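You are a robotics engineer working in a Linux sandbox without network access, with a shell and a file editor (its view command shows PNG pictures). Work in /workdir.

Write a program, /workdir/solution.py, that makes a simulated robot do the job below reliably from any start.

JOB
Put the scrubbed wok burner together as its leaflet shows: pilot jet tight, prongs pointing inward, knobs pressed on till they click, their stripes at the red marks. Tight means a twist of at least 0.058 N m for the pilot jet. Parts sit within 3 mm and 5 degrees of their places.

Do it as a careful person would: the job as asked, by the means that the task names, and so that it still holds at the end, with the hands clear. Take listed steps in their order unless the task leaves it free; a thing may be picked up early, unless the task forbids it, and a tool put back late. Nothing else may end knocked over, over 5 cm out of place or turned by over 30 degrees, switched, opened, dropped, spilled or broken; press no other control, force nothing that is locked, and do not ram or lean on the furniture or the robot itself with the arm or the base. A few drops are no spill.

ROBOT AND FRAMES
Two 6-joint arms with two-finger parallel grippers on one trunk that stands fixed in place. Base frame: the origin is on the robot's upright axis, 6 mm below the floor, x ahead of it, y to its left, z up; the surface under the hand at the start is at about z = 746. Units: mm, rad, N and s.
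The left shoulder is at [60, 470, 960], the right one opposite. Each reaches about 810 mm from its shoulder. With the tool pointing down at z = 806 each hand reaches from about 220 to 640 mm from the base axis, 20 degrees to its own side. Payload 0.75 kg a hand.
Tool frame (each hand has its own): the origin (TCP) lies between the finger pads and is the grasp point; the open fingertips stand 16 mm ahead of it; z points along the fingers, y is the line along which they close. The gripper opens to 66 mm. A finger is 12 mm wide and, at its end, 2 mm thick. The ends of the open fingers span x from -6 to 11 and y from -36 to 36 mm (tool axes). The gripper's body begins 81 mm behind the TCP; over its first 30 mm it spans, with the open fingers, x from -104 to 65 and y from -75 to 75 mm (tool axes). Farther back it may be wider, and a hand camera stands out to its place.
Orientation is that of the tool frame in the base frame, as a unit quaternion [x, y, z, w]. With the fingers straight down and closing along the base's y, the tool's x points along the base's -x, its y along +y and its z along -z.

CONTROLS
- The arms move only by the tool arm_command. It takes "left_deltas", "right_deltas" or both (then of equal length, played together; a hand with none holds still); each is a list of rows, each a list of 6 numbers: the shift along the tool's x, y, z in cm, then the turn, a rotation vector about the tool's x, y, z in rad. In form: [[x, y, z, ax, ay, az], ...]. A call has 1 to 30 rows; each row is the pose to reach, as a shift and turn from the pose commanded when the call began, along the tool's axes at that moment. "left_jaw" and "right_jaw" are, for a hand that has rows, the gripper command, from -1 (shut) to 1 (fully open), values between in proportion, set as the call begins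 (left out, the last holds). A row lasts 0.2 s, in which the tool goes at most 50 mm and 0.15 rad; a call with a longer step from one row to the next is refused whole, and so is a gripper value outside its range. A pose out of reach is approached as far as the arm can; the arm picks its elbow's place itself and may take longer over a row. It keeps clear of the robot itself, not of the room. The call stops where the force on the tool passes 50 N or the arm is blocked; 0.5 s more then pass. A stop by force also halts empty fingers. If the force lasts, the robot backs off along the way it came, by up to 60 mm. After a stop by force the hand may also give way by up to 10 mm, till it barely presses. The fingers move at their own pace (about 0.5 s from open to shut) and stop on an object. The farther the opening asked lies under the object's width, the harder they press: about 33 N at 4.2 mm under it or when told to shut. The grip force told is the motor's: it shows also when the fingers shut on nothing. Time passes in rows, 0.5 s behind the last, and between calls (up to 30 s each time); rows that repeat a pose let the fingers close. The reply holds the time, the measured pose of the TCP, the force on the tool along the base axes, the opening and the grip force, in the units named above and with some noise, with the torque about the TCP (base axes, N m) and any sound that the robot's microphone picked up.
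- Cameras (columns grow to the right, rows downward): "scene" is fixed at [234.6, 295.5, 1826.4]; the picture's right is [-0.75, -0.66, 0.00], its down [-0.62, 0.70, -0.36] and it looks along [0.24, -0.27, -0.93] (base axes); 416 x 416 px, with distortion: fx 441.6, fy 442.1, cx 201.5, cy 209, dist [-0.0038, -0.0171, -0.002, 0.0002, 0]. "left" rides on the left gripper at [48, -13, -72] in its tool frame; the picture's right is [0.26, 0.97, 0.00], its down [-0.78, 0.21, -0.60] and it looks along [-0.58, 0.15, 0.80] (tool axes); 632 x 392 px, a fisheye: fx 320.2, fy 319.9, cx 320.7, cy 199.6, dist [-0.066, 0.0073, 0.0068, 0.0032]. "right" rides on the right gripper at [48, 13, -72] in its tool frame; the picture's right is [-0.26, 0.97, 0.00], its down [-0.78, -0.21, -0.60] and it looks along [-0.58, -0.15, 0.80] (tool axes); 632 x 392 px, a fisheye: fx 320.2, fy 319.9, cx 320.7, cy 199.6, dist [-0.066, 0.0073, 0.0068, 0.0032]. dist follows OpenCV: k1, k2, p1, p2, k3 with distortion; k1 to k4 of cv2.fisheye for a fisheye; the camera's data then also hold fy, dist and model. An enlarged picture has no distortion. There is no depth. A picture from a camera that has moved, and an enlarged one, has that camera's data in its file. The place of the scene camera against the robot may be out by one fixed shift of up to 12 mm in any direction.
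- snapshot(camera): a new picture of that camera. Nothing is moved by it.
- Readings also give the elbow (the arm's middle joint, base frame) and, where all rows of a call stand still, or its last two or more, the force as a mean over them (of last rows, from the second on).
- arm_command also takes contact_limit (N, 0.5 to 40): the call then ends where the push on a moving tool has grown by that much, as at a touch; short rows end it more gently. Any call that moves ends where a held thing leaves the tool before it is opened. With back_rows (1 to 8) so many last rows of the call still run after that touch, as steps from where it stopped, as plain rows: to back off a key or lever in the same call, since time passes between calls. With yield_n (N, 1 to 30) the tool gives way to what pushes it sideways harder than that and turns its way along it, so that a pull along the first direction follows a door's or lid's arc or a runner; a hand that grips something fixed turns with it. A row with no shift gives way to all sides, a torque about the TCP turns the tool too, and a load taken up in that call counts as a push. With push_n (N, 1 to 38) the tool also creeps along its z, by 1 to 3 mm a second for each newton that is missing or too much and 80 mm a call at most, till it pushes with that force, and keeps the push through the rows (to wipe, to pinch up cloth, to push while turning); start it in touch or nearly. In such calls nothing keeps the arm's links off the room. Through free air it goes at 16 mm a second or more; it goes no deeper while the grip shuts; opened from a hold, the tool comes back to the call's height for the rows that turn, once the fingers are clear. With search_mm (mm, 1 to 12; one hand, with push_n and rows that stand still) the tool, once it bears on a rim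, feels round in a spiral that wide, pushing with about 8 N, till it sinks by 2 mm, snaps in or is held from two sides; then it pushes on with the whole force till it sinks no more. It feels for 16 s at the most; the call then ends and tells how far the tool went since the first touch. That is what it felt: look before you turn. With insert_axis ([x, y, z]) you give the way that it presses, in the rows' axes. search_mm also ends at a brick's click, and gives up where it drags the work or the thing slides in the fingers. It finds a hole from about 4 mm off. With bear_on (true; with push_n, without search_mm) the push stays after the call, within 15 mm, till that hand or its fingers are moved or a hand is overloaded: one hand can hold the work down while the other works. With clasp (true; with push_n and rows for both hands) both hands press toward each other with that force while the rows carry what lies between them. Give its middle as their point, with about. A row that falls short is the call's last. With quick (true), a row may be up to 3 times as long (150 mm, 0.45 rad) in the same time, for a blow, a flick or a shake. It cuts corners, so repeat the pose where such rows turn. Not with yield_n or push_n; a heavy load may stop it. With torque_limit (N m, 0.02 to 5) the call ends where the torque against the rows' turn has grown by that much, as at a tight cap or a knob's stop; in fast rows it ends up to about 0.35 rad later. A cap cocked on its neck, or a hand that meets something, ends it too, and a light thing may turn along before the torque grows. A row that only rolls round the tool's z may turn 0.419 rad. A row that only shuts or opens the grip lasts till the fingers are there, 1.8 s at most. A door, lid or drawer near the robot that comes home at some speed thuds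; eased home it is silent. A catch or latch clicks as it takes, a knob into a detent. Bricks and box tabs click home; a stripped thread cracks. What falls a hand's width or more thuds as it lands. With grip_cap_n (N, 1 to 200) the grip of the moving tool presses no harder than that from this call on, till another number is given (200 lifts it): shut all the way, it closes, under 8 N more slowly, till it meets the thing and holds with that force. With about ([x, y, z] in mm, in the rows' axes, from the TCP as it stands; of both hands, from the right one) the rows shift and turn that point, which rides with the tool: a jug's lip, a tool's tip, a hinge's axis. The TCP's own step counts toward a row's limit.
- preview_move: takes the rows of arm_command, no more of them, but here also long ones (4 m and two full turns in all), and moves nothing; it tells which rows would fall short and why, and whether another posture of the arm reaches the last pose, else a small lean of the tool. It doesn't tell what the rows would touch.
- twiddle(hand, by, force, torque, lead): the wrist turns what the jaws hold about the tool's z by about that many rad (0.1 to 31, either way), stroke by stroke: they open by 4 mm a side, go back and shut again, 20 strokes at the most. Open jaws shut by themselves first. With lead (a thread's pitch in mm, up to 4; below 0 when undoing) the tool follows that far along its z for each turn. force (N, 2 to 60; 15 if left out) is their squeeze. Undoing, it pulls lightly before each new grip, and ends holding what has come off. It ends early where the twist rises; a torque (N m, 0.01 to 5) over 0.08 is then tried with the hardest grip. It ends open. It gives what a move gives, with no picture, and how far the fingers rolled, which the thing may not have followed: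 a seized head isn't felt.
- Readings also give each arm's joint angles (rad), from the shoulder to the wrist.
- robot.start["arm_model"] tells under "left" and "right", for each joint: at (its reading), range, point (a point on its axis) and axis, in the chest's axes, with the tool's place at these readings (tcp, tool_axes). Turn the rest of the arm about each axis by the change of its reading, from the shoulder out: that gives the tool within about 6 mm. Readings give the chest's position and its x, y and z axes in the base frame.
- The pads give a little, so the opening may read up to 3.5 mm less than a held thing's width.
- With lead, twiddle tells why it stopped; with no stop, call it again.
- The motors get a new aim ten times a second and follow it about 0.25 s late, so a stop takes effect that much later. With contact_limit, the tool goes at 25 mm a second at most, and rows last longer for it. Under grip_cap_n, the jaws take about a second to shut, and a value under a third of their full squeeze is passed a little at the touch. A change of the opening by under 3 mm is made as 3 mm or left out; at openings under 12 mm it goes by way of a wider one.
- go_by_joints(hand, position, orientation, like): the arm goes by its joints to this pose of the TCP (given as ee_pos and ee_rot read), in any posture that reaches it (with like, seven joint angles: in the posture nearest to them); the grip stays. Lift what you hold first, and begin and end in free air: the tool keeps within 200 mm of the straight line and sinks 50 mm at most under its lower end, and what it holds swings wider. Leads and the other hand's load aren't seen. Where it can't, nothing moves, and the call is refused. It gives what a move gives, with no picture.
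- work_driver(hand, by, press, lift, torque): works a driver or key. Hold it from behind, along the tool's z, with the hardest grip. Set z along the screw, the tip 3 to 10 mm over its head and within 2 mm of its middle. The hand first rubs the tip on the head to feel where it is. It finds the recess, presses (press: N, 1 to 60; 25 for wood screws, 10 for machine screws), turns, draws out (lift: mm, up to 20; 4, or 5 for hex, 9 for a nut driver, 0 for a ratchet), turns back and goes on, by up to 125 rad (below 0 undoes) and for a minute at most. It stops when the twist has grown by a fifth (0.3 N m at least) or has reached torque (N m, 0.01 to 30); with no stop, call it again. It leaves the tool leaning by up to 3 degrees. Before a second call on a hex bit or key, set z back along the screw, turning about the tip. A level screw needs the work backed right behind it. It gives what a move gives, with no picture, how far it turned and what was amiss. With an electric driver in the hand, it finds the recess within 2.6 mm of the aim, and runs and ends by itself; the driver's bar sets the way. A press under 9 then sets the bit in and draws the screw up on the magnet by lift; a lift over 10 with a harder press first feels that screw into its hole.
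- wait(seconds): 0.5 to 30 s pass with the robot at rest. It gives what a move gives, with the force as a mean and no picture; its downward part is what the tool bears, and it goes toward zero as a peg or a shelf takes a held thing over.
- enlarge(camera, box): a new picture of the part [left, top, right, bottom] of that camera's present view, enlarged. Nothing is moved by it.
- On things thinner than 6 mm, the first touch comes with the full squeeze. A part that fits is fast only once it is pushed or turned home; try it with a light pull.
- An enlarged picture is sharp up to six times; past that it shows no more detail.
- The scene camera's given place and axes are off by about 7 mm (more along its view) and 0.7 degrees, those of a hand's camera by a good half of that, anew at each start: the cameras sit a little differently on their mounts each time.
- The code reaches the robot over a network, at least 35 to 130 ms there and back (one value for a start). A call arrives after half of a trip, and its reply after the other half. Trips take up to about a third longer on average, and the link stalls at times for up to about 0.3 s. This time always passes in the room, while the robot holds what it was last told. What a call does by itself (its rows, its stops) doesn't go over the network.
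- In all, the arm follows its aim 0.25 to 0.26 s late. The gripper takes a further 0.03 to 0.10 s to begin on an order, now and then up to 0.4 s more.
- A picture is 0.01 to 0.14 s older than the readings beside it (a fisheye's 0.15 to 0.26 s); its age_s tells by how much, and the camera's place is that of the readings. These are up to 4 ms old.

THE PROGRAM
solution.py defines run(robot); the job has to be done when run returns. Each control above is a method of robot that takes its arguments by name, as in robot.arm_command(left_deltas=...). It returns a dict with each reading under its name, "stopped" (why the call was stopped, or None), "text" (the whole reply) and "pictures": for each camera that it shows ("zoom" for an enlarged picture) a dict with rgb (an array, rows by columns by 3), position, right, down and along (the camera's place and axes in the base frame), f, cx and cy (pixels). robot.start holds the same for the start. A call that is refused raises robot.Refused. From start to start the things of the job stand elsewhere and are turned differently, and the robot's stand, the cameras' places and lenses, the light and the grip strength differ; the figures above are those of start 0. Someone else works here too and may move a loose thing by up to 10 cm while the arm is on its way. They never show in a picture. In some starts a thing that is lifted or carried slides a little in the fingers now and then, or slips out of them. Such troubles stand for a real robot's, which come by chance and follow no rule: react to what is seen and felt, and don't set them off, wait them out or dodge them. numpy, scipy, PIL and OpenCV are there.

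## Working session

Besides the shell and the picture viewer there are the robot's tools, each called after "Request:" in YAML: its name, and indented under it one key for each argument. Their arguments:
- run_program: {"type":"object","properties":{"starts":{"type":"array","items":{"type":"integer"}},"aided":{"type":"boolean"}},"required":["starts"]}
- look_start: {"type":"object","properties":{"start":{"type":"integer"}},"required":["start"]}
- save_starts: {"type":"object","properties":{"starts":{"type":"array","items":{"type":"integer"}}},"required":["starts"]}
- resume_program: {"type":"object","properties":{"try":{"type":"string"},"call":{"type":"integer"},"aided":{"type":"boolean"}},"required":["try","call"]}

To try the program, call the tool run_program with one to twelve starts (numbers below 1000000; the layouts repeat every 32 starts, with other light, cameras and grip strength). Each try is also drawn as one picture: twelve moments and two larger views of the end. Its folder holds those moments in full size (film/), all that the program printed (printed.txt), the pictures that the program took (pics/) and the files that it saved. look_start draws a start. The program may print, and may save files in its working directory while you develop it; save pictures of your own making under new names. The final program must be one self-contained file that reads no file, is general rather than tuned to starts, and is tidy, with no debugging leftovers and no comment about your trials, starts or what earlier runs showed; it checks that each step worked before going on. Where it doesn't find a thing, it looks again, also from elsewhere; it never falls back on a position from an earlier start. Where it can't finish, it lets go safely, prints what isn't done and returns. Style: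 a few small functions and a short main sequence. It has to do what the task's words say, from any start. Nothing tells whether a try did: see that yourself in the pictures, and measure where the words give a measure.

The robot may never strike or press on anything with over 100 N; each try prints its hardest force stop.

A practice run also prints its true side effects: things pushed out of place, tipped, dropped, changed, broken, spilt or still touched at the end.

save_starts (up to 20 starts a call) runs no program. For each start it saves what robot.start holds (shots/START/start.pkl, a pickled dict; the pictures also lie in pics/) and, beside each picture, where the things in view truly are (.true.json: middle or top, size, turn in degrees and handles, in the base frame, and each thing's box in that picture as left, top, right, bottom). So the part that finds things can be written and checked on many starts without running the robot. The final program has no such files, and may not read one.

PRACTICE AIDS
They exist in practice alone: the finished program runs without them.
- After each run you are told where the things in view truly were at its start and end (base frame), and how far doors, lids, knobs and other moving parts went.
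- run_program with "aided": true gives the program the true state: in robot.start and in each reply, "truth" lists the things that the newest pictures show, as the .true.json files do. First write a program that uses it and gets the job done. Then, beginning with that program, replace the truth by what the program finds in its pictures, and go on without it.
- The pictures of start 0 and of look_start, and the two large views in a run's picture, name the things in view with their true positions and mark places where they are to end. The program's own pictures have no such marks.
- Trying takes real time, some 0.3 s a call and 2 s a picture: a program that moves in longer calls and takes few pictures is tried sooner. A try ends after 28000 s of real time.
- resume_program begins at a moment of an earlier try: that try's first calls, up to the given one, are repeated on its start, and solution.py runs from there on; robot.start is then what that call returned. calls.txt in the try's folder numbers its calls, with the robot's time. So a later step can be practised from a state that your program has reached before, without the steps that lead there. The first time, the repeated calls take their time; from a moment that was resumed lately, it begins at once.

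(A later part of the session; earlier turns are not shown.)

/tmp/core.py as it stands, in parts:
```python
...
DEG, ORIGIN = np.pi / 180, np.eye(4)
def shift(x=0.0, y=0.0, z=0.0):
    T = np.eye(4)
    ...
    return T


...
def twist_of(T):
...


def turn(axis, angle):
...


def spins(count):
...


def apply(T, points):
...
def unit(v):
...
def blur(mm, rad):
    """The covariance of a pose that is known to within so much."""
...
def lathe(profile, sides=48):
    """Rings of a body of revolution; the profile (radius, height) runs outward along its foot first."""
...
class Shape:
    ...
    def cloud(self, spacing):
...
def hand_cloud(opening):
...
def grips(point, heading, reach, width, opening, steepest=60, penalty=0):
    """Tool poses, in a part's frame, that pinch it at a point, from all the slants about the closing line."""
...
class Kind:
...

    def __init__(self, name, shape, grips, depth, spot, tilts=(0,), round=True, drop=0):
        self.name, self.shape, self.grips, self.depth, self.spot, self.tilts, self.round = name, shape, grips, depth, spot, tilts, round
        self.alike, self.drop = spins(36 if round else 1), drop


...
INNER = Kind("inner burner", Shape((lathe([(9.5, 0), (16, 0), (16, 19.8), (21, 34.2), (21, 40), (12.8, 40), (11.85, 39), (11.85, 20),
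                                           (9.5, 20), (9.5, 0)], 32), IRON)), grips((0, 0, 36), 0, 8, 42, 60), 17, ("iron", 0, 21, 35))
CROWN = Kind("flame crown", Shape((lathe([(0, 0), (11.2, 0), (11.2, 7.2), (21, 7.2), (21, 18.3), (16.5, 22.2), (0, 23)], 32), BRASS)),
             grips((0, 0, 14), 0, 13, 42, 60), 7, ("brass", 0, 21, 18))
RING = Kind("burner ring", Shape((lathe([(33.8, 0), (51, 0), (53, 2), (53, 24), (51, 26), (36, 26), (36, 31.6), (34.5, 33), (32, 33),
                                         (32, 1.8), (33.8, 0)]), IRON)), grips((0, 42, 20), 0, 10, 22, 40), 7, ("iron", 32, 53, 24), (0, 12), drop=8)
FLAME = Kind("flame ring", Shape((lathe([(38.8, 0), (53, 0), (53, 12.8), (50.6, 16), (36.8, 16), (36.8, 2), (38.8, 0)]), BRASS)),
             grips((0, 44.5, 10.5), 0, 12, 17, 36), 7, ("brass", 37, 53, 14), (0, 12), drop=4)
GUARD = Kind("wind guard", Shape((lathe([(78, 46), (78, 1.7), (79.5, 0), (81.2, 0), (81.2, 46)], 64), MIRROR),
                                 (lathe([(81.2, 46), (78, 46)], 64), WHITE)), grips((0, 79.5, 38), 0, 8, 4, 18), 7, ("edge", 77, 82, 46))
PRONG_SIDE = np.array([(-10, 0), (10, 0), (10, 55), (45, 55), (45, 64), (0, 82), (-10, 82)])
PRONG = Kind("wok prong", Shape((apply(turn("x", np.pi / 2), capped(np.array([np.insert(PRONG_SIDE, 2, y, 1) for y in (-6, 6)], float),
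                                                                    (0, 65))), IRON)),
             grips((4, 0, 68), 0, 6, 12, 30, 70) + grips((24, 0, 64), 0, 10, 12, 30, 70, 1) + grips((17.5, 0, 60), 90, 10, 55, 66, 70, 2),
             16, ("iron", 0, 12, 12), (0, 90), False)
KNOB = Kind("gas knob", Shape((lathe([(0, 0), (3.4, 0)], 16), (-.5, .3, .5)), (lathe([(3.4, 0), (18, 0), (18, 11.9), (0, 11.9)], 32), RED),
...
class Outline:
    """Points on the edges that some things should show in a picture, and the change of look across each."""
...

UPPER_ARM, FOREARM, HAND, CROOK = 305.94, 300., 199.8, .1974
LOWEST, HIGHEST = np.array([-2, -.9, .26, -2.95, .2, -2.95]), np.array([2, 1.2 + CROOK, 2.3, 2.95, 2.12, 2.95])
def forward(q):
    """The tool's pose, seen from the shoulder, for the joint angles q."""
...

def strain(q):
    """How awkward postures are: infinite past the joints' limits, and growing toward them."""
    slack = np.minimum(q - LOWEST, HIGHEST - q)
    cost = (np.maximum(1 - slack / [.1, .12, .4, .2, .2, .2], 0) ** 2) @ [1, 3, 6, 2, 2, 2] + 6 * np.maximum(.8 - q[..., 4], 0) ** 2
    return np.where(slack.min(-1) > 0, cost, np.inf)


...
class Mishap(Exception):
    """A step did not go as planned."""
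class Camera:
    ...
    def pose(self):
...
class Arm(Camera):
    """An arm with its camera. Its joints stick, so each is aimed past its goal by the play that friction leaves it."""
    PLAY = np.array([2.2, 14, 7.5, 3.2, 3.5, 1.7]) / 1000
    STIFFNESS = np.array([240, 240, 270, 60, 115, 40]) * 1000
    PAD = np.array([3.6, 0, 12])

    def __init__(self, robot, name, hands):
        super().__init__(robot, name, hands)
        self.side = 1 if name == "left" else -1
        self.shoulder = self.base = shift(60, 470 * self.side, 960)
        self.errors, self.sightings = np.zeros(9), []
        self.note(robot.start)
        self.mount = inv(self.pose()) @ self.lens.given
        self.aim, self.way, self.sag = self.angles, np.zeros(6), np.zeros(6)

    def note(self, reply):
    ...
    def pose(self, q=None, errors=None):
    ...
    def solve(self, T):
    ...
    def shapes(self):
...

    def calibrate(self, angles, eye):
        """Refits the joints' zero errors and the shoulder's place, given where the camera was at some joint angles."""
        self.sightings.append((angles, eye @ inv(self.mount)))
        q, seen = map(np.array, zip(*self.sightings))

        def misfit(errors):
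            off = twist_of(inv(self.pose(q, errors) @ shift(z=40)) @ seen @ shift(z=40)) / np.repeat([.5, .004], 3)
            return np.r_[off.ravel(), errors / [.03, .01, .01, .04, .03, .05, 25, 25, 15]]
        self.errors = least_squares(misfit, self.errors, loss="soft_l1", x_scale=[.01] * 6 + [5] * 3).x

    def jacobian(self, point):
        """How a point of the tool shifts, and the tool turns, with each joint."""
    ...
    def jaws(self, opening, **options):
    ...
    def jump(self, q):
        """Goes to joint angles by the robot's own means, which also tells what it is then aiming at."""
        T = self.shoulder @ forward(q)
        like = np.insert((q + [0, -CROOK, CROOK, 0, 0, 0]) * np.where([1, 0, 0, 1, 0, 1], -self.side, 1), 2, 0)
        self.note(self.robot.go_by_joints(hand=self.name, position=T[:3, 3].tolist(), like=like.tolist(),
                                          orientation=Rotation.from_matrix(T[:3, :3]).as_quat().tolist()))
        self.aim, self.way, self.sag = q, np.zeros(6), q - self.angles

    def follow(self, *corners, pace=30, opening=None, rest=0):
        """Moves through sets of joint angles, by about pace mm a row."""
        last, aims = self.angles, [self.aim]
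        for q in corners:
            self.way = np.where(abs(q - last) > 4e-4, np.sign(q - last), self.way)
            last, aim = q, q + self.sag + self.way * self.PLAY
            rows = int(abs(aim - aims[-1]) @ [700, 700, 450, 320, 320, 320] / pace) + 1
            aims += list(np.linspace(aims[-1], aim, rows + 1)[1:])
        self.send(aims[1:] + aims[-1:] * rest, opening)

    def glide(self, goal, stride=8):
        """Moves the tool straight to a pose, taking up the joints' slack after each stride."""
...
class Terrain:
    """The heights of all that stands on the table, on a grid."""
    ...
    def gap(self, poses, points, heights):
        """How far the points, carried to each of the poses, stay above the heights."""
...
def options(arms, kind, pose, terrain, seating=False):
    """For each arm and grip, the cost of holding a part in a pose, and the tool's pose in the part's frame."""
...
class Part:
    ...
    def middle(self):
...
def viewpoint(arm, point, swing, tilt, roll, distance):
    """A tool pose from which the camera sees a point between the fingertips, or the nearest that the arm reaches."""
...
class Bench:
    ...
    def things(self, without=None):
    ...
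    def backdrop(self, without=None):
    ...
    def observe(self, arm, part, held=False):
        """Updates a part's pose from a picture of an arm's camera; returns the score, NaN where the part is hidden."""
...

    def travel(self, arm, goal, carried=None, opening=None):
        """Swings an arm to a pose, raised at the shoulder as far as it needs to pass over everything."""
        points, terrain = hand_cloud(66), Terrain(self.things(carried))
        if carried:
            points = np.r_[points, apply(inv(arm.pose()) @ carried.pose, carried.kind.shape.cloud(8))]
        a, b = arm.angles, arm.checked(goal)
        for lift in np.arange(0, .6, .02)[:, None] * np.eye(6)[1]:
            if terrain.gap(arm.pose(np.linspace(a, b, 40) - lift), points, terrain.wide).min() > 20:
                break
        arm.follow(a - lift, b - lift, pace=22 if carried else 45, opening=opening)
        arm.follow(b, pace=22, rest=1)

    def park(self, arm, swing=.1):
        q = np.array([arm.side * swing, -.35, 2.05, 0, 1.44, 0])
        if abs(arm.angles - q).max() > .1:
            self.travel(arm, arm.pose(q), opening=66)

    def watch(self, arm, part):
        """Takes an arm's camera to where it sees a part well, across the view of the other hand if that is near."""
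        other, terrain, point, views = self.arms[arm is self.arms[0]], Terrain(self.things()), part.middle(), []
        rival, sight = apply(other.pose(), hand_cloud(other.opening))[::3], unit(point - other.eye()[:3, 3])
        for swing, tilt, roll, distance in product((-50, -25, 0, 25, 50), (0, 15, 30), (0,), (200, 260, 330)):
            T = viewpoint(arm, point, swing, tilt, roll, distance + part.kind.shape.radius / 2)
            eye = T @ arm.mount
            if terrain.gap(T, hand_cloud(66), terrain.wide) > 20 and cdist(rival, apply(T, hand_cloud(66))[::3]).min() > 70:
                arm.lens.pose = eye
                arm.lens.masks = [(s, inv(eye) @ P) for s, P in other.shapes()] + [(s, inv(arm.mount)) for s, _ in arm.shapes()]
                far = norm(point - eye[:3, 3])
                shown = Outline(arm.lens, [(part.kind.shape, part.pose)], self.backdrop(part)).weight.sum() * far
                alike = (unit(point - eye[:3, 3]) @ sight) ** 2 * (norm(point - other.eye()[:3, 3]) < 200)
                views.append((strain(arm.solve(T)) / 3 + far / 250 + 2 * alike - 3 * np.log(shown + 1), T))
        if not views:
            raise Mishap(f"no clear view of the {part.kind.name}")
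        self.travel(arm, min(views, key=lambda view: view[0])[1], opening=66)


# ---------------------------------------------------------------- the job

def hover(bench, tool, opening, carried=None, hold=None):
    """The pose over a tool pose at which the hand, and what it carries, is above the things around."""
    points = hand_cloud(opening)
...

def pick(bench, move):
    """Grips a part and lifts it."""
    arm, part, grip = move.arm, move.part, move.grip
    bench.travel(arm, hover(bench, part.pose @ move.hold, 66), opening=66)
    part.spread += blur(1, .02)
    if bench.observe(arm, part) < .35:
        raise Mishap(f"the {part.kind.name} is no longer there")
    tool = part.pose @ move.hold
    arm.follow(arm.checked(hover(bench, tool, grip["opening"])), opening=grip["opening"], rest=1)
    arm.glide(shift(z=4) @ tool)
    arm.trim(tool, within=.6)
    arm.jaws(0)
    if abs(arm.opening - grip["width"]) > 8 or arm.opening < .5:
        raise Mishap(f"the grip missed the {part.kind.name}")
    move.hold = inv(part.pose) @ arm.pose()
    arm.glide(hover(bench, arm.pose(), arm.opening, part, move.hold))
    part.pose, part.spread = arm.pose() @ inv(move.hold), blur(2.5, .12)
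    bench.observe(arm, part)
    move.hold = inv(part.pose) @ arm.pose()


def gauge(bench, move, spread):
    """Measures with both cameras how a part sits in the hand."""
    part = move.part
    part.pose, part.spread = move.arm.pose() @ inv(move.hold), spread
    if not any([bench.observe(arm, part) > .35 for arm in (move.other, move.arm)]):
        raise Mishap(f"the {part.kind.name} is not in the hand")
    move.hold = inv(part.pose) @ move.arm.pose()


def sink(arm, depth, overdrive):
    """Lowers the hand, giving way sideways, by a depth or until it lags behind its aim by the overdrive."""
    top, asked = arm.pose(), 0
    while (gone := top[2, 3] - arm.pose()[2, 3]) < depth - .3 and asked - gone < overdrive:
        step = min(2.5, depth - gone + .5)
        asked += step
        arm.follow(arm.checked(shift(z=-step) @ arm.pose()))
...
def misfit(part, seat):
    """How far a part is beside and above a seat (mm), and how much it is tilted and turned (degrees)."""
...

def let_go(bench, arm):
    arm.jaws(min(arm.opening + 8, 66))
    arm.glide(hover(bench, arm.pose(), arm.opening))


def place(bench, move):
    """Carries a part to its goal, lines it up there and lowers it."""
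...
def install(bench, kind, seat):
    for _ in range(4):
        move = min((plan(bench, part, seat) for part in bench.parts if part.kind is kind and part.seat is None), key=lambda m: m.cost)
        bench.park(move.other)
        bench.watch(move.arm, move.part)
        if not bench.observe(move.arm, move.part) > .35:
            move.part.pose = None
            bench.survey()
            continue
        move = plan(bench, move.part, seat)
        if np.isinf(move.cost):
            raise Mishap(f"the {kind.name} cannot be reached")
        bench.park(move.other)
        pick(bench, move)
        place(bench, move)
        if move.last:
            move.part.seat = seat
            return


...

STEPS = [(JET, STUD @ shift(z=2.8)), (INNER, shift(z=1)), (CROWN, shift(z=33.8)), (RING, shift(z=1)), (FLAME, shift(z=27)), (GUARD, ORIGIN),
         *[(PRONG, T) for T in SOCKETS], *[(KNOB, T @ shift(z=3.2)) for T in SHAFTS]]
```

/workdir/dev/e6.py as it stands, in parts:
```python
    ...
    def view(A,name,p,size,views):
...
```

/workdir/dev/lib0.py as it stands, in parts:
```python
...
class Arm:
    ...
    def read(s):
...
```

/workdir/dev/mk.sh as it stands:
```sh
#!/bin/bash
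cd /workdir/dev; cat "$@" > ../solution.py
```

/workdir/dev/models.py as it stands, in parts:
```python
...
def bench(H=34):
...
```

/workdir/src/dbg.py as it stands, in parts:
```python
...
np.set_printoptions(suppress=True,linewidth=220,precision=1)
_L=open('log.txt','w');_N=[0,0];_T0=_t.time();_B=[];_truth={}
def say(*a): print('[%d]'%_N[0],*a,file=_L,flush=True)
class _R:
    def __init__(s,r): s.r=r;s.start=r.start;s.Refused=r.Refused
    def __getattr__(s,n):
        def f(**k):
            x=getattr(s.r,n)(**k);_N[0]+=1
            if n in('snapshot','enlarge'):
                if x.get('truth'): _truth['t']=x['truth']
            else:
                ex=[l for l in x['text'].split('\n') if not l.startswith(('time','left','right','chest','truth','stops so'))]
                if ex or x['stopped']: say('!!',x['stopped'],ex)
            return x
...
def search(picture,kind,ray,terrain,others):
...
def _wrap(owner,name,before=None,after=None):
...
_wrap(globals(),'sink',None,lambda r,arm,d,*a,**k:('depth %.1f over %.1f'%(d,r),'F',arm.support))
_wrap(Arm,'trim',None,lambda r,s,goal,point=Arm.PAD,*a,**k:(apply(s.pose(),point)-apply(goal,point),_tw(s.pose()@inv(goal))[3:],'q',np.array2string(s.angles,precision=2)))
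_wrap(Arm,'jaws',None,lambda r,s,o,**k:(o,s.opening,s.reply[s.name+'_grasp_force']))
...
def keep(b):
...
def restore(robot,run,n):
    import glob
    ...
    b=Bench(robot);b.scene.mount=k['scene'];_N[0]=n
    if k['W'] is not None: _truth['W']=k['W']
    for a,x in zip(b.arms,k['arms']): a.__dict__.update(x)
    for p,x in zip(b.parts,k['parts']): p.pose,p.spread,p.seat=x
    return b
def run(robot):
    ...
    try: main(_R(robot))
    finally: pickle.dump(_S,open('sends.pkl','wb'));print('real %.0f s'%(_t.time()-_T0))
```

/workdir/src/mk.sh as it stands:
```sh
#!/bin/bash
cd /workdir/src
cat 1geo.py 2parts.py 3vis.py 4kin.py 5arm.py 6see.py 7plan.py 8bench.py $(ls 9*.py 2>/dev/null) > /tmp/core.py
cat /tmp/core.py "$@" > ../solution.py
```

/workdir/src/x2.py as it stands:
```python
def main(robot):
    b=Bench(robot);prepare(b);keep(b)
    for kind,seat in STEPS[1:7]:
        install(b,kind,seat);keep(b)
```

```bash
cd /workdir/src; python - <<'E'
import re
def sub(fn,a,b,cnt=1):
    s=open(fn).read();assert a in s,(fn,a);open(fn,'w').write(s.replace(a,b,cnt))
open('/workdir/dev/ed.py','w').write('''import os,re
os.chdir('/workdir/src')
def sub(fn,a,b,cnt=1):
    s=open(fn).read();assert a in s,(fn,a);open(fn,'w').write(s.replace(a,b,cnt))
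def put(fn,name,code):
    """replace def/class `name` (first match) by code"""
    s=open(fn).read();m=re.search(r'^( *)(def|class) %s\\b'%name,s,re.M);assert m,(fn,name)
    e=re.compile(r'\\n+(?= {0,%d}\\S)|\\n*\\Z'%len(m[1])).search(s,m.end())
    code=code.strip('\\n')
    open(fn,'w').write(s[:m.start()]+code+s[e.start() if code else e.end():])
''')
E
cat > /tmp/e.py <<'E'
import sys;sys.path.insert(0,'/workdir/dev')
from ed import *
sub('4kin.py','305.94, 300., 199.8, .1974','305.85, 300., 199.75, .196')
sub('4kin.py','def strain(q):','''def overloaded(q, weight):
    """Whether a weight (N) is held so far out that the shoulder can still lower it, but no longer raise it."""
    return moment(q) + weight * norm(forward(q)[..., :2, 3], axis=-1) / 1000 > 10.8


def moment(q):
    """The moment (N m) of the arm's own weight about the shoulder."""
    b, c = q[..., 1], q[..., 2]
    return (15.8 * UPPER_ARM * np.sin(b) + 7.5 * FOREARM * np.sin(b + c) + 4 * norm(forward(q)[..., :2, 3], axis=-1)) / 1000


def strain(q):''')
sub('5arm.py','''    PLAY = np.array([2.2, 14, 7.5, 3.2, 3.5, 1.7]) / 1000
''','')
sub('5arm.py','''        self.aim, self.way, self.sag = self.angles, np.zeros(6), np.zeros(6)
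''','''        self.aim, self.way, self.load, self.idle = self.angles, np.zeros(6), 0, 0
''')
put('5arm.py','send','''
    def play(self, q):
        return (self.way - 1) * [2.2, 1.75 * moment(q), 7, 3.2, 3.5, 1.7] / 1000

    def send(self, aims, opening=None, **options):
        """Plays one row for each set of joint aims."""
        if opening is not None:
            options[self.name + "_jaw"] = float(np.clip(opening / 33 - 1, -1, 1))
        for first in range(0, len(aims), 30):
            chunk = np.array(aims[first:first + 30])
            rows = twist_of(inv(forward(self.aim)) @ forward(chunk)) * np.repeat([.1, 1], 3)
            self.note(self.robot.arm_command(**{self.name + "_deltas": rows.tolist()}, **options))
            self.aim = chunk[-1]
            if stopped := self.reply["stopped"]:
                self.relax()
                raise Mishap(stopped)

    def relax(self):
        """Makes the arm aim at where it is."""
        self.aim = self.angles
        self.jump(self.angles - [0, .002 * moment(self.angles), .009, 0, 0, 0])
''')
sub('5arm.py','self.aim, self.way, self.sag = q, np.zeros(6), q - self.angles','self.aim, self.way = q, np.zeros(6)')
put('5arm.py','follow','''
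    def follow(self, *corners, pace=30, opening=None, rest=0):
        """Moves through sets of joint angles, by about pace mm a row."""
        last, aims, sag = self.angles, [self.aim], self.aim - self.angles - self.play(self.angles)
        for q in corners:
            self.way = np.where(abs(q - last) > 4e-4, np.sign(q - last), self.way)
            last, aim = q, q + sag + self.play(q)
            rows = int(abs(aim - aims[-1]) @ [700, 700, 450, 320, 320, 320] / pace) + 1
            aims += list(np.linspace(aims[-1], aim, rows + 1)[1:])
        self.send(aims[1:] + aims[-1:] * rest, opening)
''')
put('5arm.py','glide','''
    def reach(self, T, opening=None):
        """Moves to a pose nearby, or as close as the length of the arm and the strength of its shoulder allow."""
        q = self.solve(T)
        stretch = max(self.angles[1] - q[1], 0) if overloaded(self.angles, self.load) else 0
        q += min(stretch, (q[2] - .2) / 2) * np.array([0, 1, -2, 0, 1, 0])
        if abs(q - self.angles).max() > 1.5 or (q < LOWEST - .08).any() or (q > HIGHEST + [0, .02, 0, .08, .06, .08]).any():
            raise Mishap("out of reach")
        self.follow(q, pace=20, opening=opening, rest=1)
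''')
put('5arm.py','checked','')
put('5arm.py','trim','''
    def lower(self, goal, point=PAD, within=.6, push=3.5):
        """Lowers a point of the tool onto its goal; tells whether it met something on the way.

        The waist and the wrist, which stick least, keep it within so many mm of the plumb line; with None it gives way sideways."""
        weights, reluctance = np.array([1, 1, 0, 25, 25, 25]), np.diag([150, 1e5, 1e5, 15, 15, 8])
        for _ in range(40):
            off = np.r_[apply(goal, point) - apply(self.pose(), point), twist_of(goal @ inv(self.pose()))[3:]]
            height, astray = -off[2], max(norm(off[:2]) - within, 0) if within else 0
            if height < .8 and not astray:
                break
            J = self.jacobian(point)
            A = J * weights[:, None] * bool(within)
            steer = np.linalg.solve(A.T @ A + reluctance ** 2, A.T @ (off * weights))
            step = min(height - 4 * astray, height / 3 + 1.5, 10 if within else 3) + J[2] @ steer
            self.follow(self.solve(shift(z=-max(step, 0)) @ self.pose()) + steer)
            if self.support > self.idle + push:
                return True
        return False

    def tare(self):
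        """Sets the joints going downward and notes the force that the free hand then feels."""
        self.follow(self.solve(shift(z=-1) @ self.pose()), rest=1)
        self.idle = self.support
''')
sub('2parts.py','''    def __init__(self, name, shape, grips, depth, spot, tilts=(0,), round=True, drop=0):''','''    def __init__(self, name, shape, grips, depth, spot, tilts=(0,), round=True, drop=0, weight=.5):''')
sub('2parts.py','self.alike, self.drop = spins(36 if round else 1), drop','self.alike, self.drop, self.weight = spins(36 if round else 1), drop, weight')
sub('2parts.py','grips((0, 42, 20), 0, 10, 22, 40), 7, ("iron", 32, 53, 24), (0, 12), drop=8)','grips((0, 34, 32), 0, 16, 4, 16, 50), 7, ("iron", 32, 53, 24), (0, 12), drop=8, weight=4.5)')
sub('2parts.py','grips((0, 44.5, 10.5), 0, 12, 17, 36), 7, ("brass", 37, 53, 14), (0, 12), drop=4)','grips((0, 44.5, 7.5), 0, 16, 16, 30), 7, ("brass", 37, 53, 14), (0, 12), drop=4, weight=3)')
sub('2parts.py','(0, 90), False)','(0, 90), False, weight=2)')
sub('2parts.py','("edge", 77, 82, 46))','("edge", 77, 82, 46), weight=3)')
put('8bench.py','travel','''
    def travel(self, arm, goal, carried=None, opening=None):
        """Swings an arm to a pose, raised at the shoulder as far as it needs to pass over everything."""
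        points, terrain, other = hand_cloud(66), Terrain(self.things(carried)), self.other(arm)
        if carried:
            points = np.r_[points, apply(inv(arm.pose()) @ carried.pose, carried.kind.shape.cloud(8))]
        a, b = arm.angles, np.clip(arm.solve(goal), LOWEST - .06, HIGHEST + .02)
        first = np.where(np.arange(6) == 1, np.minimum(a, b), a) if overloaded(b, arm.load) else a
        for lift in np.arange(0, .6, .02)[:, None] * np.eye(6)[1]:
            if terrain.gap(arm.pose(np.linspace(first, b, 40) - lift), points, terrain.wide).min() > 20:
                break
        if cdist(np.concatenate([arm.bulk(q) for q in (*np.linspace(first, b, 12)[1:] - lift, b)]), other.bulk(other.angles)).min() < 50:
            self.park(other)
        arm.follow(first - lift, b - lift, pace=26 if carried else 45, opening=opening)
        arm.follow(b, pace=22, rest=1)

    def other(self, arm):
        return self.arms[arm is self.arms[0]]
''')
sub('5arm.py','''    def calibrate(self, angles, eye):''','''    def bulk(self, q):
        """Points on the hand and around the forearm."""
        forearm = self.base @ turn("z", q[0]) @ turn("y", q[1]) @ shift(z=UPPER_ARM) @ turn("y", q[2])
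        return np.r_[apply(self.pose(q), hand_cloud(40)[::7]), apply(forearm, lathe([(45, z) for z in range(0, 331, 55)], 6)).reshape(-1, 3)]

    def calibrate(self, angles, eye):''')
put('8bench.py','watch','''
    def watch(self, arm, part):
        """Takes an arm's camera to where it sees a part well, across the view of the other hand if that holds it."""
        other, terrain, point, views = self.other(arm), Terrain(self.things()), part.middle(), []
        sight, here = unit(point - other.eye()[:3, 3]), arm.pose()
        rival = np.concatenate([other.bulk(other.angles) - [0, 0, z] for z in (0, 40)])
        poses = [viewpoint(arm, point, swing, tilt, 0, distance + part.kind.shape.radius / 2)
                 for swing, tilt, distance in product((-50, -25, 0, 25, 50), (0, 15, 30), (200, 260, 330))]
        for T in [here, *poses]:
            q, eye = arm.solve(T), T @ arm.mount
            if terrain.gap(T, hand_cloud(66), terrain.wide) > 20 and (not other.load or cdist(rival, arm.bulk(q)).min() > 65):
                arm.lens.pose = eye
                arm.lens.masks = [(s, inv(eye) @ P) for s, P in other.shapes()] + [(s, inv(arm.mount)) for s, _ in arm.shapes()]
                far = max(norm(point - eye[:3, 3]), 200)
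                shown = Outline(arm.lens, [(part.kind.shape, part.pose)], self.backdrop(part)).weight.sum() * norm(point - eye[:3, 3])
                alike = (unit(point - eye[:3, 3]) @ sight) ** 2 * bool(other.load)
                views.append((strain(q) / 3 + far / 250 + 2 * alike - 3 * np.log(shown + 1) - .4 * (T is here), T))
        if not views:
            raise Mishap(f"no clear view of the {part.kind.name}")
        best = min(views, key=lambda view: view[0])[1]
        if best is not here:
            self.travel(arm, best, opening=66)
''')
sub('8bench.py','other.bulk(other.angles)).min() < 50:','other.bulk(other.angles)).min() < 50 and not other.load:')
put('9act.py','pick','''
def pick(bench, move):
    """Grips a part and lifts it."""
    arm, part, grip = move.arm, move.part, move.grip
    bench.travel(arm, hover(bench, part.pose @ move.hold, 66), opening=66)
    part.spread += blur(1, .02)
    if bench.observe(arm, part) < .35:
        raise Mishap(f"the {part.kind.name} is no longer there")
    tool = part.pose @ move.hold
    arm.reach(hover(bench, tool, grip["opening"]), grip["opening"])
    arm.tare()
    if not arm.lower(tool, within=.8) and part.kind is RING:
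        arm.lower(shift(z=-8) @ tool, within=None, push=2.5)
    arm.jaws(0)
    if abs(arm.opening - grip["width"]) > 8 or arm.opening < .5:
        raise Mishap(f"the grip missed the {part.kind.name}")
    move.hold = inv(part.pose) @ arm.pose()
    lift(bench, move)
    part.pose, part.spread = arm.pose() @ inv(move.hold), blur(2.5, .12)
    bench.observe(arm, part)
    move.hold = inv(part.pose) @ arm.pose()


def lift(bench, move):
    """Raises a part over its neighbours; one that is too heavy for the shoulder out there is drawn inward meanwhile."""
    arm, weight = move.arm, move.part.kind.weight
    goal = shift(z=2 * weight) @ arm.pose()
    inward = unit((arm.base - goal)[:2, 3])
    while overloaded(arm.solve(goal), weight):
        goal = shift(*5 * inward, 1.5) @ goal
    goal = hover(bench, goal, arm.opening, move.part, move.hold)
    arm.reach(shift(z=2 * weight) @ goal)
    arm.load = weight
    if arm.pose()[2, 3] < goal[2, 3] - 6:
        arm.reach(goal)
''')
put('9act.py','sink','')
put('9act.py','let_go','''
def let_go(bench, arm):
    arm.jaws(min(arm.opening + 8, 66))
    arm.load = 0
    arm.reach(hover(bench, arm.pose(), arm.opening))
''')
put('9act.py','place','''
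def insert(bench, move):
    """Lines a held part up over its goal and lowers it; tells whether it went in."""
    arm, kind = move.arm, move.part.kind

    def over(height):
        return shift(z=height) @ move.goal @ move.hold, inv(move.hold)[:3, 3]
    gauge(bench, move, blur(2, .08))
    arm.reach(over(max((move.part.pose - move.goal)[2, 3] - 2, kind.depth + 9))[0])
    arm.tare()
    touched = arm.lower(*over(kind.depth + 7), within=1)
    gauge(bench, move, blur(1, .03))
    if not (touched or arm.lower(*over(kind.depth + 1.5), within=1 if kind.drop else .3)):
        arm.lower(*over(kind.drop or -2), within=None, push=5)
    gauge(bench, move, blur(2, .08))
    return (move.part.pose - move.goal)[2, 3] < (25 if kind.drop else kind.depth / 2)


def place(bench, move):
    """Carries a part to its goal and sets it down there."""
    arm, part, kind = move.arm, move.part, move.part.kind
    bench.travel(arm, hover(bench, move.goal @ move.hold, arm.opening, part, move.hold), part)
    part.pose = arm.pose() @ inv(move.hold)
    if not move.last and kind is not PRONG:
        arm.tare()
        arm.lower(shift(z=-3) @ move.goal @ move.hold, within=None, push=2.5)
    else:
        bench.watch(move.other, part)
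        if not any(insert(bench, move) for _ in range(5)):
            raise Mishap(f"the {kind.name} does not go in")
    part.pose = arm.pose() @ inv(move.hold)
    let_go(bench, arm)
    part.pose, part.spread = move.goal, blur(2, .08)
    bench.observe(move.other if move.last else arm, part)
    say("   placed", np.round(misfit(part, move.goal), 1), part.pose[:3, 3].round(1))
''')
sub('9act.py','        bench.park(move.other)\n','',2)
sub('9act.py','(INNER, shift(z=1)), (CROWN, shift(z=33.8)), (RING, shift(z=1)), (FLAME, shift(z=27))','(INNER, ORIGIN), (CROWN, shift(z=32.8)), (RING, ORIGIN), (FLAME, shift(z=26))')
s=open('dbg.py').read()
s=re.sub(r"_wrap\(globals\(\),'sink'.*\n","",s)
s=s.replace("_wrap(Arm,'trim',None,lambda r,s,goal,point=Arm.PAD,*a,**k:(","_wrap(Arm,'lower',None,lambda r,s,goal,point=Arm.PAD,*a,**k:(r,'F %.1f/%.1f'%(s.support,s.idle),")
s=s.replace("x=getattr(s.r,n)(**k);_N[0]+=1","t=_t.time();x=getattr(s.r,n)(**k);_N[0]+=1;_TT[n]=_TT.get(n,0)+_t.time()-t").replace("_truth={}","_truth={};_TT={}").replace("print('real %.0f s'%(_t.time()-_T0))","print('real %.0f s'%(_t.time()-_T0),{k:round(v) for k,v in _TT.items()})")
s=s.replace("for a,x in zip(b.arms,k['arms']): a.__dict__.update(x)","for a,x in zip(b.arms,k['arms']): a.__dict__.update(x)")
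open('dbg.py','w').write(s)
open('x2.py','w').write('''def main(robot):
    b=restore(robot,'017_start1',180)
    for kind,seat in STEPS[3:10]:
        install(b,kind,seat);keep(b)
''')
E
python /tmp/e.py && ./mk.sh dbg.py x2.py && python /tmp/core.py
```

```text
(no output)
```

Request:
resume_program:
  try: "017_start1"
  call: 180
  aided: true

```text
start 1: the program crashed; ended at 907 s after 497 calls; force stops 0; side effects: burner prong3 is still touched; picture: runs/020_start1/film.png
truly, at the start (base frame, mm): inner burner middle [506.0, -155.0, 777.0], turned -92.0 degrees; flame crown middle [651.0, -164.0, 769.0], turned 26.0 degrees; burner ring middle [656.0, -299.0, 774.0], turned 84.0 degrees; flame ring middle [512.0, -280.0, 765.0], turned -92.0 degrees; wind guard middle [586.0, 264.0, 780.0], turned 170.0 degrees; wok prong middle [448.0, 347.0, 798.0], turned -92.0 degrees; wok prong middle [446.0, 295.0, 798.0], turned -92.0 degrees; wok prong middle [445.0, 243.0, 798.0], turned -92.0 degrees; wok prong middle [443.0, 191.0, 798.0], turned -92.0 degrees; pilot jet middle [396.0, -173.0, 765.0], turned 48.0 degrees; gas knob middle [405.0, -238.0, 772.0], turned -106.0 degrees; gas knob middle [342.0, -279.0, 760.0], turned 120.0 degrees; wok burner body middle [548.0, 9.0, 789.0], turned -92.0 degrees; burner board middle [555.0, 9.0, 758.0], turned -92.0 degrees
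truly, at the end (base frame, mm): inner burner middle [566.0, 8.0, 822.0], turned -162.0 degrees; flame crown middle [566.0, 9.0, 846.0], turned 25.0 degrees; burner ring middle [566.0, 8.0, 819.0], turned 162.0 degrees; flame ring middle [567.0, 9.0, 836.0], turned -24.0 degrees; wind guard middle [566.0, 8.0, 825.0], turned -133.0 degrees; wok prong middle [448.0, 347.0, 798.0], turned -92.0 degrees; wok prong middle [446.0, 295.0, 798.0], turned -92.0 degrees; wok prong middle [485.0, 94.0, 856.0], turned 43.0 degrees; wok prong middle [627.0, 66.0, 843.0], turned 133.0 degrees; pilot jet middle [394.0, -171.0, 764.0], turned 133.0 degrees; gas knob middle [405.0, -238.0, 772.0], turned -106.0 degrees; gas knob middle [342.0, -279.0, 760.0], turned 120.0 degrees; wok burner body middle [548.0, 9.0, 789.0], turned -92.0 degrees; burner board middle [555.0, 9.0, 758.0], turned -92.0 degrees; wok burner leaflet middle [829.0, 1.0, 878.0], turned -92.0 degrees
real 774 s {'arm_command': 635, 'enlarge': 39, 'snapshot': 60}
Traceback (most recent call last):
  File "solution.py", line 1202, in run
    try: main(_R(robot))
         ~~~~^^^^^^^^^^^
  File "solution.py", line 1207, in main
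    install(b,kind,seat);keep(b)
    ~~~~~~~^^^^^^^^^^^^^
  File "solution.py", line 1090, in install
    place(bench, move)
    ~~~~~^^^^^^^^^^^^^
  File "solution.py", line 1164, in g
    n=_N[0];r=f(*a,**k)
              ~^^^^^^^^
  File "solution.py", line 1070, in place
    raise Mishap(f"the {kind.name} does not go in")
<run_path>.Mishap: the wok prong does not go in
```

```bash
cd /workdir/dev; cat > lg.sh <<'E'
#!/bin/bash
# compact log: lg.sh RUN [from] [to]
d=$(ls -d /workdir/runs/$1* | head -1)
grep -v ' lock ' $d/log.txt | awk -F'[][]' -v a=${2:-0} -v b=${3:-99999} '$2>=a && $2<=b' | sed -E 's/ sd \[[^]]*\]//; s/ +/ /g; s/\[ /[/g; s/ \]/]/g; s/ q \[.*//' | cut -c1-170
E
chmod +x lg.sh; ./lg.sh 020
```

```text
[184] track burner ring 0.86 moved [-0.7 1. -0.5 0.7 0.1 0.7] at [99.9 -304.8 -44.5] t0.5 truth[1.4 0.9 0.] t0
[184] pick burner ring right slant 35 up w 4 op 66.0 cost 1.1 last [-0. -0. -0.] time 354.9 real 11
[187] track burner ring 0.86 moved [0.9 -0.2 0.2 -1. -0.2 0.1] at [100.9 -305.3 -44.3] t0.9 truth[0.5 1.1 -0.2] t0
[193] lower n=4 False F 0.9/0.3 [0.7 0.2 0.4] [0.1 -0.2 0.4]
[196] lower n=3 True F 4.8/0.3 [1. -0.2 6.1] [-0.3 -0.4 0.3]
[197] jaws n=1 0 3.7 32.8
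[199] track burner ring 0.86 moved [0. 0.5 -1.4 -2.9 0.7 0.2] at [58.3 -316.9 -22.6] t4.1 truth[0.8 0.3 -0.9] t4
[199] place burner ring right slant 33 up w 4 op 3.1 cost 1.1 last [-0. -0. -0.] time 376.8 real 44
[203] track burner ring 0.87 moved [0. -0.2 -0.7 -0.7 0.7 -0.6] at [1.6 0.9 66.3] t0.4 truth[-0.2 -0.3 0.2] t1
[204] track burner ring 0.84 moved [-0.2 0.2 0.1 0.1 -0.1 1.5] at [1.4 1.2 66.5] t0.3 truth[-0. -0.5 0.] t1
[213] lower n=7 False F -3.5/-3.6 [-0.1 -0. -0.3] [-0.3 0.4 -0.1]
[214] track burner ring 0.73 moved [0.5 -0.1 0.2 0. 0. 0.3] at [0.4 -0.1 13.9] t0.5 truth[-1. -0.3 -0.4] t1
[215] track burner ring 0.68 moved [-0.2 -0. -0. -0.1 -0.1 0.5] at [0.2 -0.2 13.9] t0.5 truth[-0.8 -0.3 -0.4] t1
[219] lower n=4 False F -3.6/-3.6 [0.7 -0.4 -3.1] [-0.3 0.3 0.1]
[219] lower n=0 False F -3.6/-3.6 [0.7 -0.4 -2.6] [-0.3 0.3 0.1]
[220] track burner ring 0.70 moved [0.1 -0. -0.3 0.2 0.3 0.4] at [0.7 -0.4 5.1] t0.6 truth[-0.3 0. -0.6] t1
[221] track burner ring 0.68 moved [-0. -0.1 -0.1 -0.1 -0.2 0.2] at [0.7 -0.5 5.] t0.4 truth[-0.3 0.1 -0.5] t1
[222] jaws n=1 11.1 11.2 0.1
[224] track burner ring 0.80 moved [0.7 -0.4 0.3 0. -0.1 -0.5] at [0.8 -0.4 0.3] t0.1 truth[-0.2 0. 0.2] t0
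[224] placed [0.9 0.3 0.1 0.] [0.8 -0.4 0.3]
[224] KEPT
[228] track flame ring 0.88 moved [0. 1.2 -0.5 0.8 -0. -1.8] at [-45. -289.2 -44.8] t0.5 truth[1.6 -0.8 -0.2] t0
[228] pick flame ring right slant 35 up w 16 op 66.0 cost 3.1 last [0. 0. 26.] time 420.9 real 105
[231] track flame ring 0.87 moved [0.8 -0.8 0. -1. -0.2 -0.4] at [-44.2 -290.1 -44.7] t0.5 truth[0.8 -0. -0.3] t0
[238] lower n=5 False F 1.2/0.0 [-0.3 0.4 -0.6] [-0.1 0.2 0.1]
[239] jaws n=1 0 16.1 33.0
[241] track flame ring 0.93 moved [-1.5 2.7 0.7 0.5 -0.3 -2.2] at [-52.1 -290.6 -34.7] t1.5 truth[0.6 0.1 -0.3] t1
[241] place flame ring right slant 36 up w 16 op 16.1 cost 3.1 last [0. 0. 26.] time 439.2 real 126
[245] track flame ring 0.86 moved [0.2 -0.1 -0.3 0.6 0.2 6.] at [-0.3 0.5 50.5] t0.6 truth[-0.3 0.2 -0.5] t1
[246] track flame ring 0.84 moved [-0.2 0.2 0.2 -0.1 -0.1 1.] at [-0.5 0.7 50.7] t0.5 truth[-0.1 -0. -0.7] t1
[251] lower n=3 False F -3.3/-3.2 [0.1 0.9 -2.2] [0.1 0.1 0.]
[252] track flame ring 0.83 moved [0.1 -0.3 0.2 0.1 0.1 -0.4] at [0.2 0.6 38.] t0.3 truth[-0.7 0. -1.] t1
[253] track flame ring 0.82 moved [-0.5 0.1 0.1 -0.2 0. 0.8] at [-0.3 0.7 38.] t0.2 truth[-0.2 -0.1 -1.] t1
[259] lower n=6 False F -3.8/-3.2 [-1. 0. -1.] [0.2 0.1 0.3]
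[263] lower n=4 False F -2.0/-3.2 [0.5 0.6 0.2] [0.3 -0.1 0.2]
[264] track flame ring 0.86 moved [-0.3 0.1 -0.6 0.1 0.1 -0.8] at [0.2 0.7 29.5] t0.4 truth[1.3 0.1 -0.5] t1
[265] track flame ring 0.80 moved [0.2 -0.1 -0.1 -0.3 -0.2 -1.3] at [0.4 0.5 29.5] t0.2 truth[1.1 0.2 -0.5] t0
[266] jaws n=1 24.1 24.2 0.0
[268] track flame ring 0.88 moved [1.2 0.3 -0. 0.1 -0.2 -0.3] at [1.2 0.4 26.] t0.2 truth[0.3 0.3 0.] t0
[268] placed [1.2 -0. 0.2 0.] [1.2 0.4 26.]
[268] KEPT
[271] track wind guard 0.83 moved [0.1 0.5 -1.1 0.4 -0.1 -1.2] at [13.1 257. -45.3] t0.4 truth[-1.4 -0.8 0.3] t0
[271] pick wind guard left slant 25 up w 4 op 66.0 cost 0.3 last [0. -0. 0.] time 481.1 real 186
[274] track wind guard 0.76 moved [-0.6 -0.5 -3.6 2.4 0.4 -0.1] at [12.3 257.5 -48.8] t2.5 truth[-0.8 -0.3 3.8] t0
[285] lower n=9 False F -0.1/1.5 [-0.2 0.2 -4.9] [0.1 -0.2 -0.2]
[286] jaws n=1 0 2.5 32.9
[288] track wind guard 0.88 moved [0.3 0.5 -0.5 -0.6 1. 1.9] at [11.9 258.3 -24.6] t2.5 truth[-2. 0.7 1.7] t2
[288] place wind guard left slant 24 up w 4 op 2.5 cost 0.3 last [0. -0. 0.] time 502.6 real 210
[299] track wind guard 0.61 moved [-0.1 0.2 -1.1 0.2 0.4 1.7] at [-0.3 0. 23.4] t0.5 truth[0.6 0.7 0.6] t1
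[300] track wind guard 0.83 moved [0.2 0.3 -0.1 0.1 0. 0.3] at [-0.1 0.3 23.3] t0.5 truth[0.4 0.4 0.7] t1
[304] lower n=2 False F -2.5/-1.2 [-0.2 0.8 -2.2] [0.2 0.6 -0.3]
[305] track wind guard 0.68 moved [-0.9 -0.8 -1.4 -0.2 -0.1 3.2] at [-1.2 -0.1 10.4] t0.6 truth[0.4 0.7 1.6] t1
[306] track wind guard 0.89 moved [0.4 0.4 -0.1 0. -0. -0.] at [-0.8 0.3 10.2] t0.6 truth[0.1 0.3 1.8] t1
[312] lower n=6 False F -2.1/-1.2 [-0.2 -0.2 -1.] [0.6 -0.2 0.3]
[318] lower n=6 True F 5.3/-1.2 [1.6 -3.5 4.8] [-0.6 -0.7 0.7]
[319] track wind guard 0.74 moved [-0.7 -0.5 -1.9 1.3 1.5 3.1] at [0.2 -3.5 0.9] t1.1 truth[1. 2.4 2.1] t2
[320] track wind guard 0.85 moved [0.6 1.7 -0.9 -0. 0.1 -0.1] at [0.8 -1.8 0.] t1.1 truth[0.4 0.7 3.] t2
[321] jaws n=1 10.8 10.8 0.0
[323] track wind guard 0.73 moved [-0.8 -1.9 -2.7 -0.6 -0.1 4.9] at [-0.8 -2.1 -2.6] t0.6 truth[1.3 1.5 2.7] t0
[323] placed [2.2 -2.6 0.6 0.] [-0.8 -2.1 -2.6]
[323] KEPT
[327] track wok prong 0.90 moved [0.2 0.3 -0.1 -0.2 0.3 0.3] at [-146.1 178.6 -45.] t0.3 truth[-0.4 -0.6 0.1] t0
[327] pick wok prong left slant 40 up w 55 op 66.0 cost 4.1 last [71.4 71.4 0.] time 579.6 real 304
[331] track wok prong 0.88 moved [0.3 0.2 -1.4 -0.1 -0.7 -0.5] at [-145.2 178.9 -46.6] t0.5 truth[-0.8 -0.8 1.5] t0
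[340] lower n=7 False F 0.9/0.3 [-0.2 -0.1 -1.7] [0.2 -0. 0.2]
[341] jaws n=1 0 54.6 33.4
[343] track wok prong 0.83 moved [-0.3 -0.1 -2.3 -2.1 -1.2 -0.3] at [-146. 179.3 -19.8] t2.4 truth[-0.4 -1.4 4.5] t1
[343] place wok prong left slant 42 up w 55 op 54.6 cost 4.1 last [71.4 71.4 0.] time 600.9 real 324
[348] track wok prong 0.79 moved [-0.2 1.5 0.1 -2.1 -0.5 4.5] at [69.1 73.7 49.4] t2.0 truth[-0.3 -0.1 3.2] t1
[349] track wok prong 0.72 moved [0.1 -1. -0.1 1.9 -0.1 -3.6] at [70. 73.3 49.7] t0.1 truth[-0.4 0.9 3.3] t1
[358] lower n=7 False F -1.5/-1.1 [0.7 0.7 -1.7] [-0.1 -0.1 0.3]
[359] track wok prong 0.69 moved [-0.3 0.5 0.1 -2.5 0.3 3.] at [70.9 71.5 20.8] t2.5 truth[0. 0.5 3.6] t1
[360] track wok prong 0.70 moved [0.3 -0.3 0.2 2.7 -0.3 -3.] at [72.1 72.5 21.7] t0.2 truth[-0.2 0.8 3.4] t1
[389] lower n=29 False F -1.7/-1.1 [-0.3 -0.1 -1.2] [0.2 -0.2 -0.]
[395] lower n=6 True F 4.6/-1.1 [6.7 -3.2 15.1] [-1.1 -1.6 -0.1]
[396] track wok prong 0.66 moved [-0.6 0.3 -0.8 -3.8 0.7 3.3] at [76.4 66.5 11.5] t4.9 truth[-0.5 -0.1 3.8] t2
[397] track wok prong 0.68 moved [0.5 -0.5 0.8 3.9 -0.3 -3.4] at [77.8 68.1 13.] t1.6 truth[-0.9 0.4 3.] t2
[398] track wok prong 0.65 moved [-0.4 0.3 -0.5 -4. 0.4 3.6] at [76.5 66.3 11.7] t5.0 truth[-0.6 0.1 3.5] t2
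[399] track wok prong 0.66 moved [0.4 -0.3 0.5 4. -0.7 -3.6] at [78. 68.1 13.1] t1.8 truth[-1. 0.4 3.1] t2
[402] lower n=1 False F -1.1/-1.1 [-0.2 0.4 -9.4] [0.2 0. 0.2]
[403] track wok prong 0.68 moved [-0.2 0.4 0. -3.2 -1.5 2.2] at [71.6 70.4 13.3] t3.3 truth[0.8 -0.9 3.4] t3
[404] track wok prong 0.67 moved [0.8 -1.3 0.4 1.1 -0.1 -1.8] at [72.8 69.5 13.9] t2.4 truth[0.1 0.4 3.] t3
[439] lower n=35 False F -1.5/-1.1 [-0.1 -0.1 -5.4] [-0.9 -1.6 0.]
[445] lower n=6 False F -1.2/-1.1 [0.5 -0.6 0.] [-0.9 -1.6 -0.]
[446] track wok prong 0.65 moved [-1. -0. -1.2 -3.7 0.7 2.4] at [70. 68.7 -4.] t4.6 truth[0. 0.5 4.3] t2
[447] track wok prong 0.65 moved [0.6 0.1 0.6 4. -0.2 -2.6] at [71.2 71.1 -2.6] t1.2 truth[-0.5 0.5 3.7] t2
[448] jaws n=1 62.6 62.6 0.1
[450] track wok prong 0.77 moved [-0.9 -0.6 -3.4 -1.2 0.6 1.4] at [69.8 70.3 -3.8] t1.3 truth[1.3 1.2 3.4] t0
[450] placed [2. -3.8 1.3 1.4] [69.8 70.3 -3.8]
[450] KEPT
[454] track wok prong 0.90 moved [0.1 -0.1 -0.2 0.1 0.1 0.4] at [-146. 230.4 -45.2] t0.2 truth[-0.2 -0.2 0.2] t0
[454] pick wok prong left slant 10 down w 12 op 65.7 cost 12.0 stand [-71.4 71.4 -0.] time 713.4 real 482
[458] track wok prong 0.80 moved [0.6 0.6 -1.1 -0.5 0.1 -0.3] at [-145.5 230.7 -46.2] t0.5 truth[-0.8 -0.8 1.3] t0
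[467] lower n=7 False F 0.9/-0.2 [-0.6 0.5 -0.9] [-0. 0.2 -0.2]
[468] jaws n=1 0 11.5 32.9
[470] track wok prong 0.66 moved [0.3 0.5 -0.9 -0.8 -2.2 0.1] at [-145.2 231.8 -18.8] t1.8 truth[-0.9 -1.3 2.4] t2
[470] place wok prong left slant 12 down w 12 op 11.5 cost 12.0 stand [-71.4 71.4 -0.] time 736.6 real 506
[476] track wok prong 0.73 moved [0.8 2.9 0.3 -0.8 1.2 1.9] at [-69.7 71.7 56.2] t1.6 truth[-1.4 -3. 1.9] t1
[477] track wok prong 0.54 moved [-0.9 -2.5 1.7 1.1 -0.7 -1.3] at [-70.4 69.6 57.8] t0.3 truth[-0.5 -0.4 0.2] t1
[486] lower n=7 False F -1.1/-1.6 [-0.1 -0.7 -2.8] [0.1 -0. 0.2]
[487] track wok prong 0.85 moved [0.5 1.7 0.7 0.7 0. 1.7] at [-70.7 73.3 20.7] t0.9 truth[-1. -1.9 -0.9] t0
[488] track wok prong 0.55 moved [-0.5 -1.3 0.6 -0.1 -0.3 -1.7] at [-71.3 71.6 21.4] t0.8 truth[-0.5 -0.6 -1.5] t0
[499] lower n=11 True F 4.1/-1.6 [1.6 -1.6 -1.2] [-0.2 -0.2 0.1]
[500] track wok prong 0.78 moved [0.4 1.4 -2.3 -1.3 1.2 0.5] at [-70.2 70.4 14.1] t1.8 truth[-1.4 -2. 1.1] t1
[501] track wok prong 0.57 moved [-0.5 -1.2 1. 1.3 -0.4 -0.5] at [-70.5 70. 14.8] t0.6 truth[-0.9 -0.8 0.1] t1
[502] track wok prong 0.86 moved [1.1 2.6 -1.2 0.3 -0.2 2.3] at [-68.8 73.4 13.5] t0.4 truth[-2. -3.4 1.4] t1
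[503] track wok prong 0.57 moved [-1. -2.7 1.5 -0.4 0.1 -2.2] at [-70.3 70. 15.1] t0.4 truth[-1. -0.7 -0.2] t1
[507] lower n=2 False F -1.3/-0.2 [-0.2 0.1 0.7] [0.3 -0. 0.1]
[508] track wok prong 0.84 moved [0.1 1.1 -0.1 0.3 -0.1 1.8] at [-71.1 73.2 23.6] t0.6 truth[-0.5 -2. 0.3] t1
[509] track wok prong 0.54 moved [-0.4 -0.9 0.2 -0.1 0. -1.8] at [-71.8 71.8 23.7] t0.5 truth[-0.1 -1.1 0.2] t1
[540] lower n=31 False F -1.4/-0.2 [-0.2 -0.1 -2.6] [-0.1 0.3 -0.1]
[542] lower n=2 True F 8.5/-0.2 [2. -1.9 17.4] [-0.5 -0.2 0.]
[543] track wok prong 0.87 moved [0.7 2.7 -1.4 0.7 0.8 2.3] at [-68.8 73.2 13.7] t0.6 truth[-1.1 -3.1 1.2] t1
[544] track wok prong 0.53 moved [-0.9 -3. 2. -0.4 -0.2 -2.1] at [-70.1 69.5 15.8] t0.4 truth[-0.2 -0.2 -0.9] t1
[545] track wok prong 0.79 moved [0.7 1.9 -1.8 -0.9 0.9 0.7] at [-69.9 70.9 14.] t1.7 truth[-0.8 -2.1 0.9] t1
[546] track wok prong 0.54 moved [-0.6 -1.7 1.2 0.7 -0.5 -1.] at [-70.4 69.5 15.2] t0.9 truth[-0.2 -0.4 -0.3] t1
[549] lower n=1 False F -0.8/-1.4 [-0.6 -0.5 -4.4] [0.2 0. 0.3]
[550] track wok prong 0.86 moved [0.3 1.1 -0.1 0.7 -0.2 2.] at [-71.3 73. 18.4] t0.9 truth[-1.2 -1.5 0.5] t0
[551] track wok prong 0.54 moved [-0.3 -0.9 0.4 -0.2 -0.2 -1.7] at [-71.8 71.6 18.8] t0.8 truth[-0.9 -0.6 0.1] t0
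[591] lower n=40 False F -2.9/-1.4 [0.3 0.4 -2.4] [0. -0.1 0.]
[594] lower n=3 True F 7.4/-1.4 [2.6 -1.5 17.7] [-0.4 -0.6 0.]
[595] track wok prong 0.77 moved [0.1 1.5 -1.6 -1.7 1.5 -0.7] at [-70. 70.1 14.2] t2.3 truth[-0.8 -2.3 1.1] t1
[596] track wok prong 0.50 moved [-0.6 -1.5 1.2 1.2 -0.3 0.1] at [-70.4 69.5 15.2] t1.0 truth[-0.2 -0.7 -0.1] t1
[597] track wok prong 0.77 moved [0.6 1.7 -1.4 -0.7 0.5 0.3] at [-70. 70.7 13.8] t1.9 truth[-0.8 -2.5 1.3] t1
[598] track wok prong 0.49 moved [-0.6 -1.6 1.3 1. -0.3 -0.1] at [-70.4 69.8 14.9] t0.9 truth[-0.2 -0.8 0.] t1
[600] lower n=0 False F -1.1/-1.1 [-1. 0. -7.5] [0.3 0.2 0.]
[601] track wok prong 0.84 moved [0.8 1.2 0.3 0.5 -0.2 1.4] at [-71.1 73.3 15.8] t0.8 truth[-0.6 -2.1 0.1] t0
[602] track wok prong 0.52 moved [-0.4 -1.1 0.7 -0. -0.3 -1.2] at [-71.6 71.9 16.5] t0.8 truth[-0.2 -1. -0.6] t0
[622] lower n=20 False F -1.8/-1.1 [-0.1 -0.2 -3.] [0.2 0. 0.]
[624] lower n=2 True F 6.0/-1.1 [1.5 -0.8 15.9] [-0.2 -0.3 0.]
[625] track wok prong 0.82 moved [0.2 2.2 -1.7 -0.3 0.9 1.] at [-70.2 72.9 12.1] t0.7 truth[-1. -2.6 1.9] t1
[626] track wok prong 0.50 moved [-0.8 -2.4 1.9 0.3 -0.5 -1.1] at [-70.8 70.5 14.1] t0.2 truth[-0.3 -0.3 -0.1] t1
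[627] track wok prong 0.82 moved [0.7 2.1 -1.8 -0.1 0.5 1.] at [-70.3 72.8 12.2] t0.6 truth[-1. -2.4 1.7] t1
[628] track wok prong 0.51 moved [-0.7 -2.2 1.8 0.2 -0.3 -1.] at [-71. 70.5 14.1] t0.3 truth[-0.3 -0.2 -0.1] t1
[630] lower n=0 False F -2.1/-2.1 [0.9 -0.1 -0.6] [0.2 -0.5 -0.2]
[631] track wok prong 0.85 moved [0.9 0.9 -0.2 0.6 -0.3 1.8] at [-69. 73.1 22.1] t1.2 truth[-1.1 -1.7 -0.1] t0
[632] track wok prong 0.49 moved [-0.4 -0.8 0.2 -0.6 -0. -1.6] at [-69.7 71.5 22.5] t0.8 truth[-0.8 -0.9 -0.4] t0
[672] lower n=40 False F -1.8/-2.1 [-1.2 1.1 -2.8] [0.3 0.3 0.2]
[675] lower n=3 True F 4.3/-2.1 [0.6 -0.5 15.7] [-0.1 -0.1 0.2]
[676] track wok prong 0.82 moved [0.5 2.3 -1.8 -0.6 0.2 0.7] at [-70.3 73. 12.] t0.7 truth[-0.7 -2.9 1.1] t1
[677] track wok prong 0.53 moved [-0.5 -1.4 1.1 0.9 -0.5 -0.7] at [-70.6 72. 13.] t0.5 truth[-0.1 -1.5 0.1] t1
[677] MISHAP the wok prong does not go in
```

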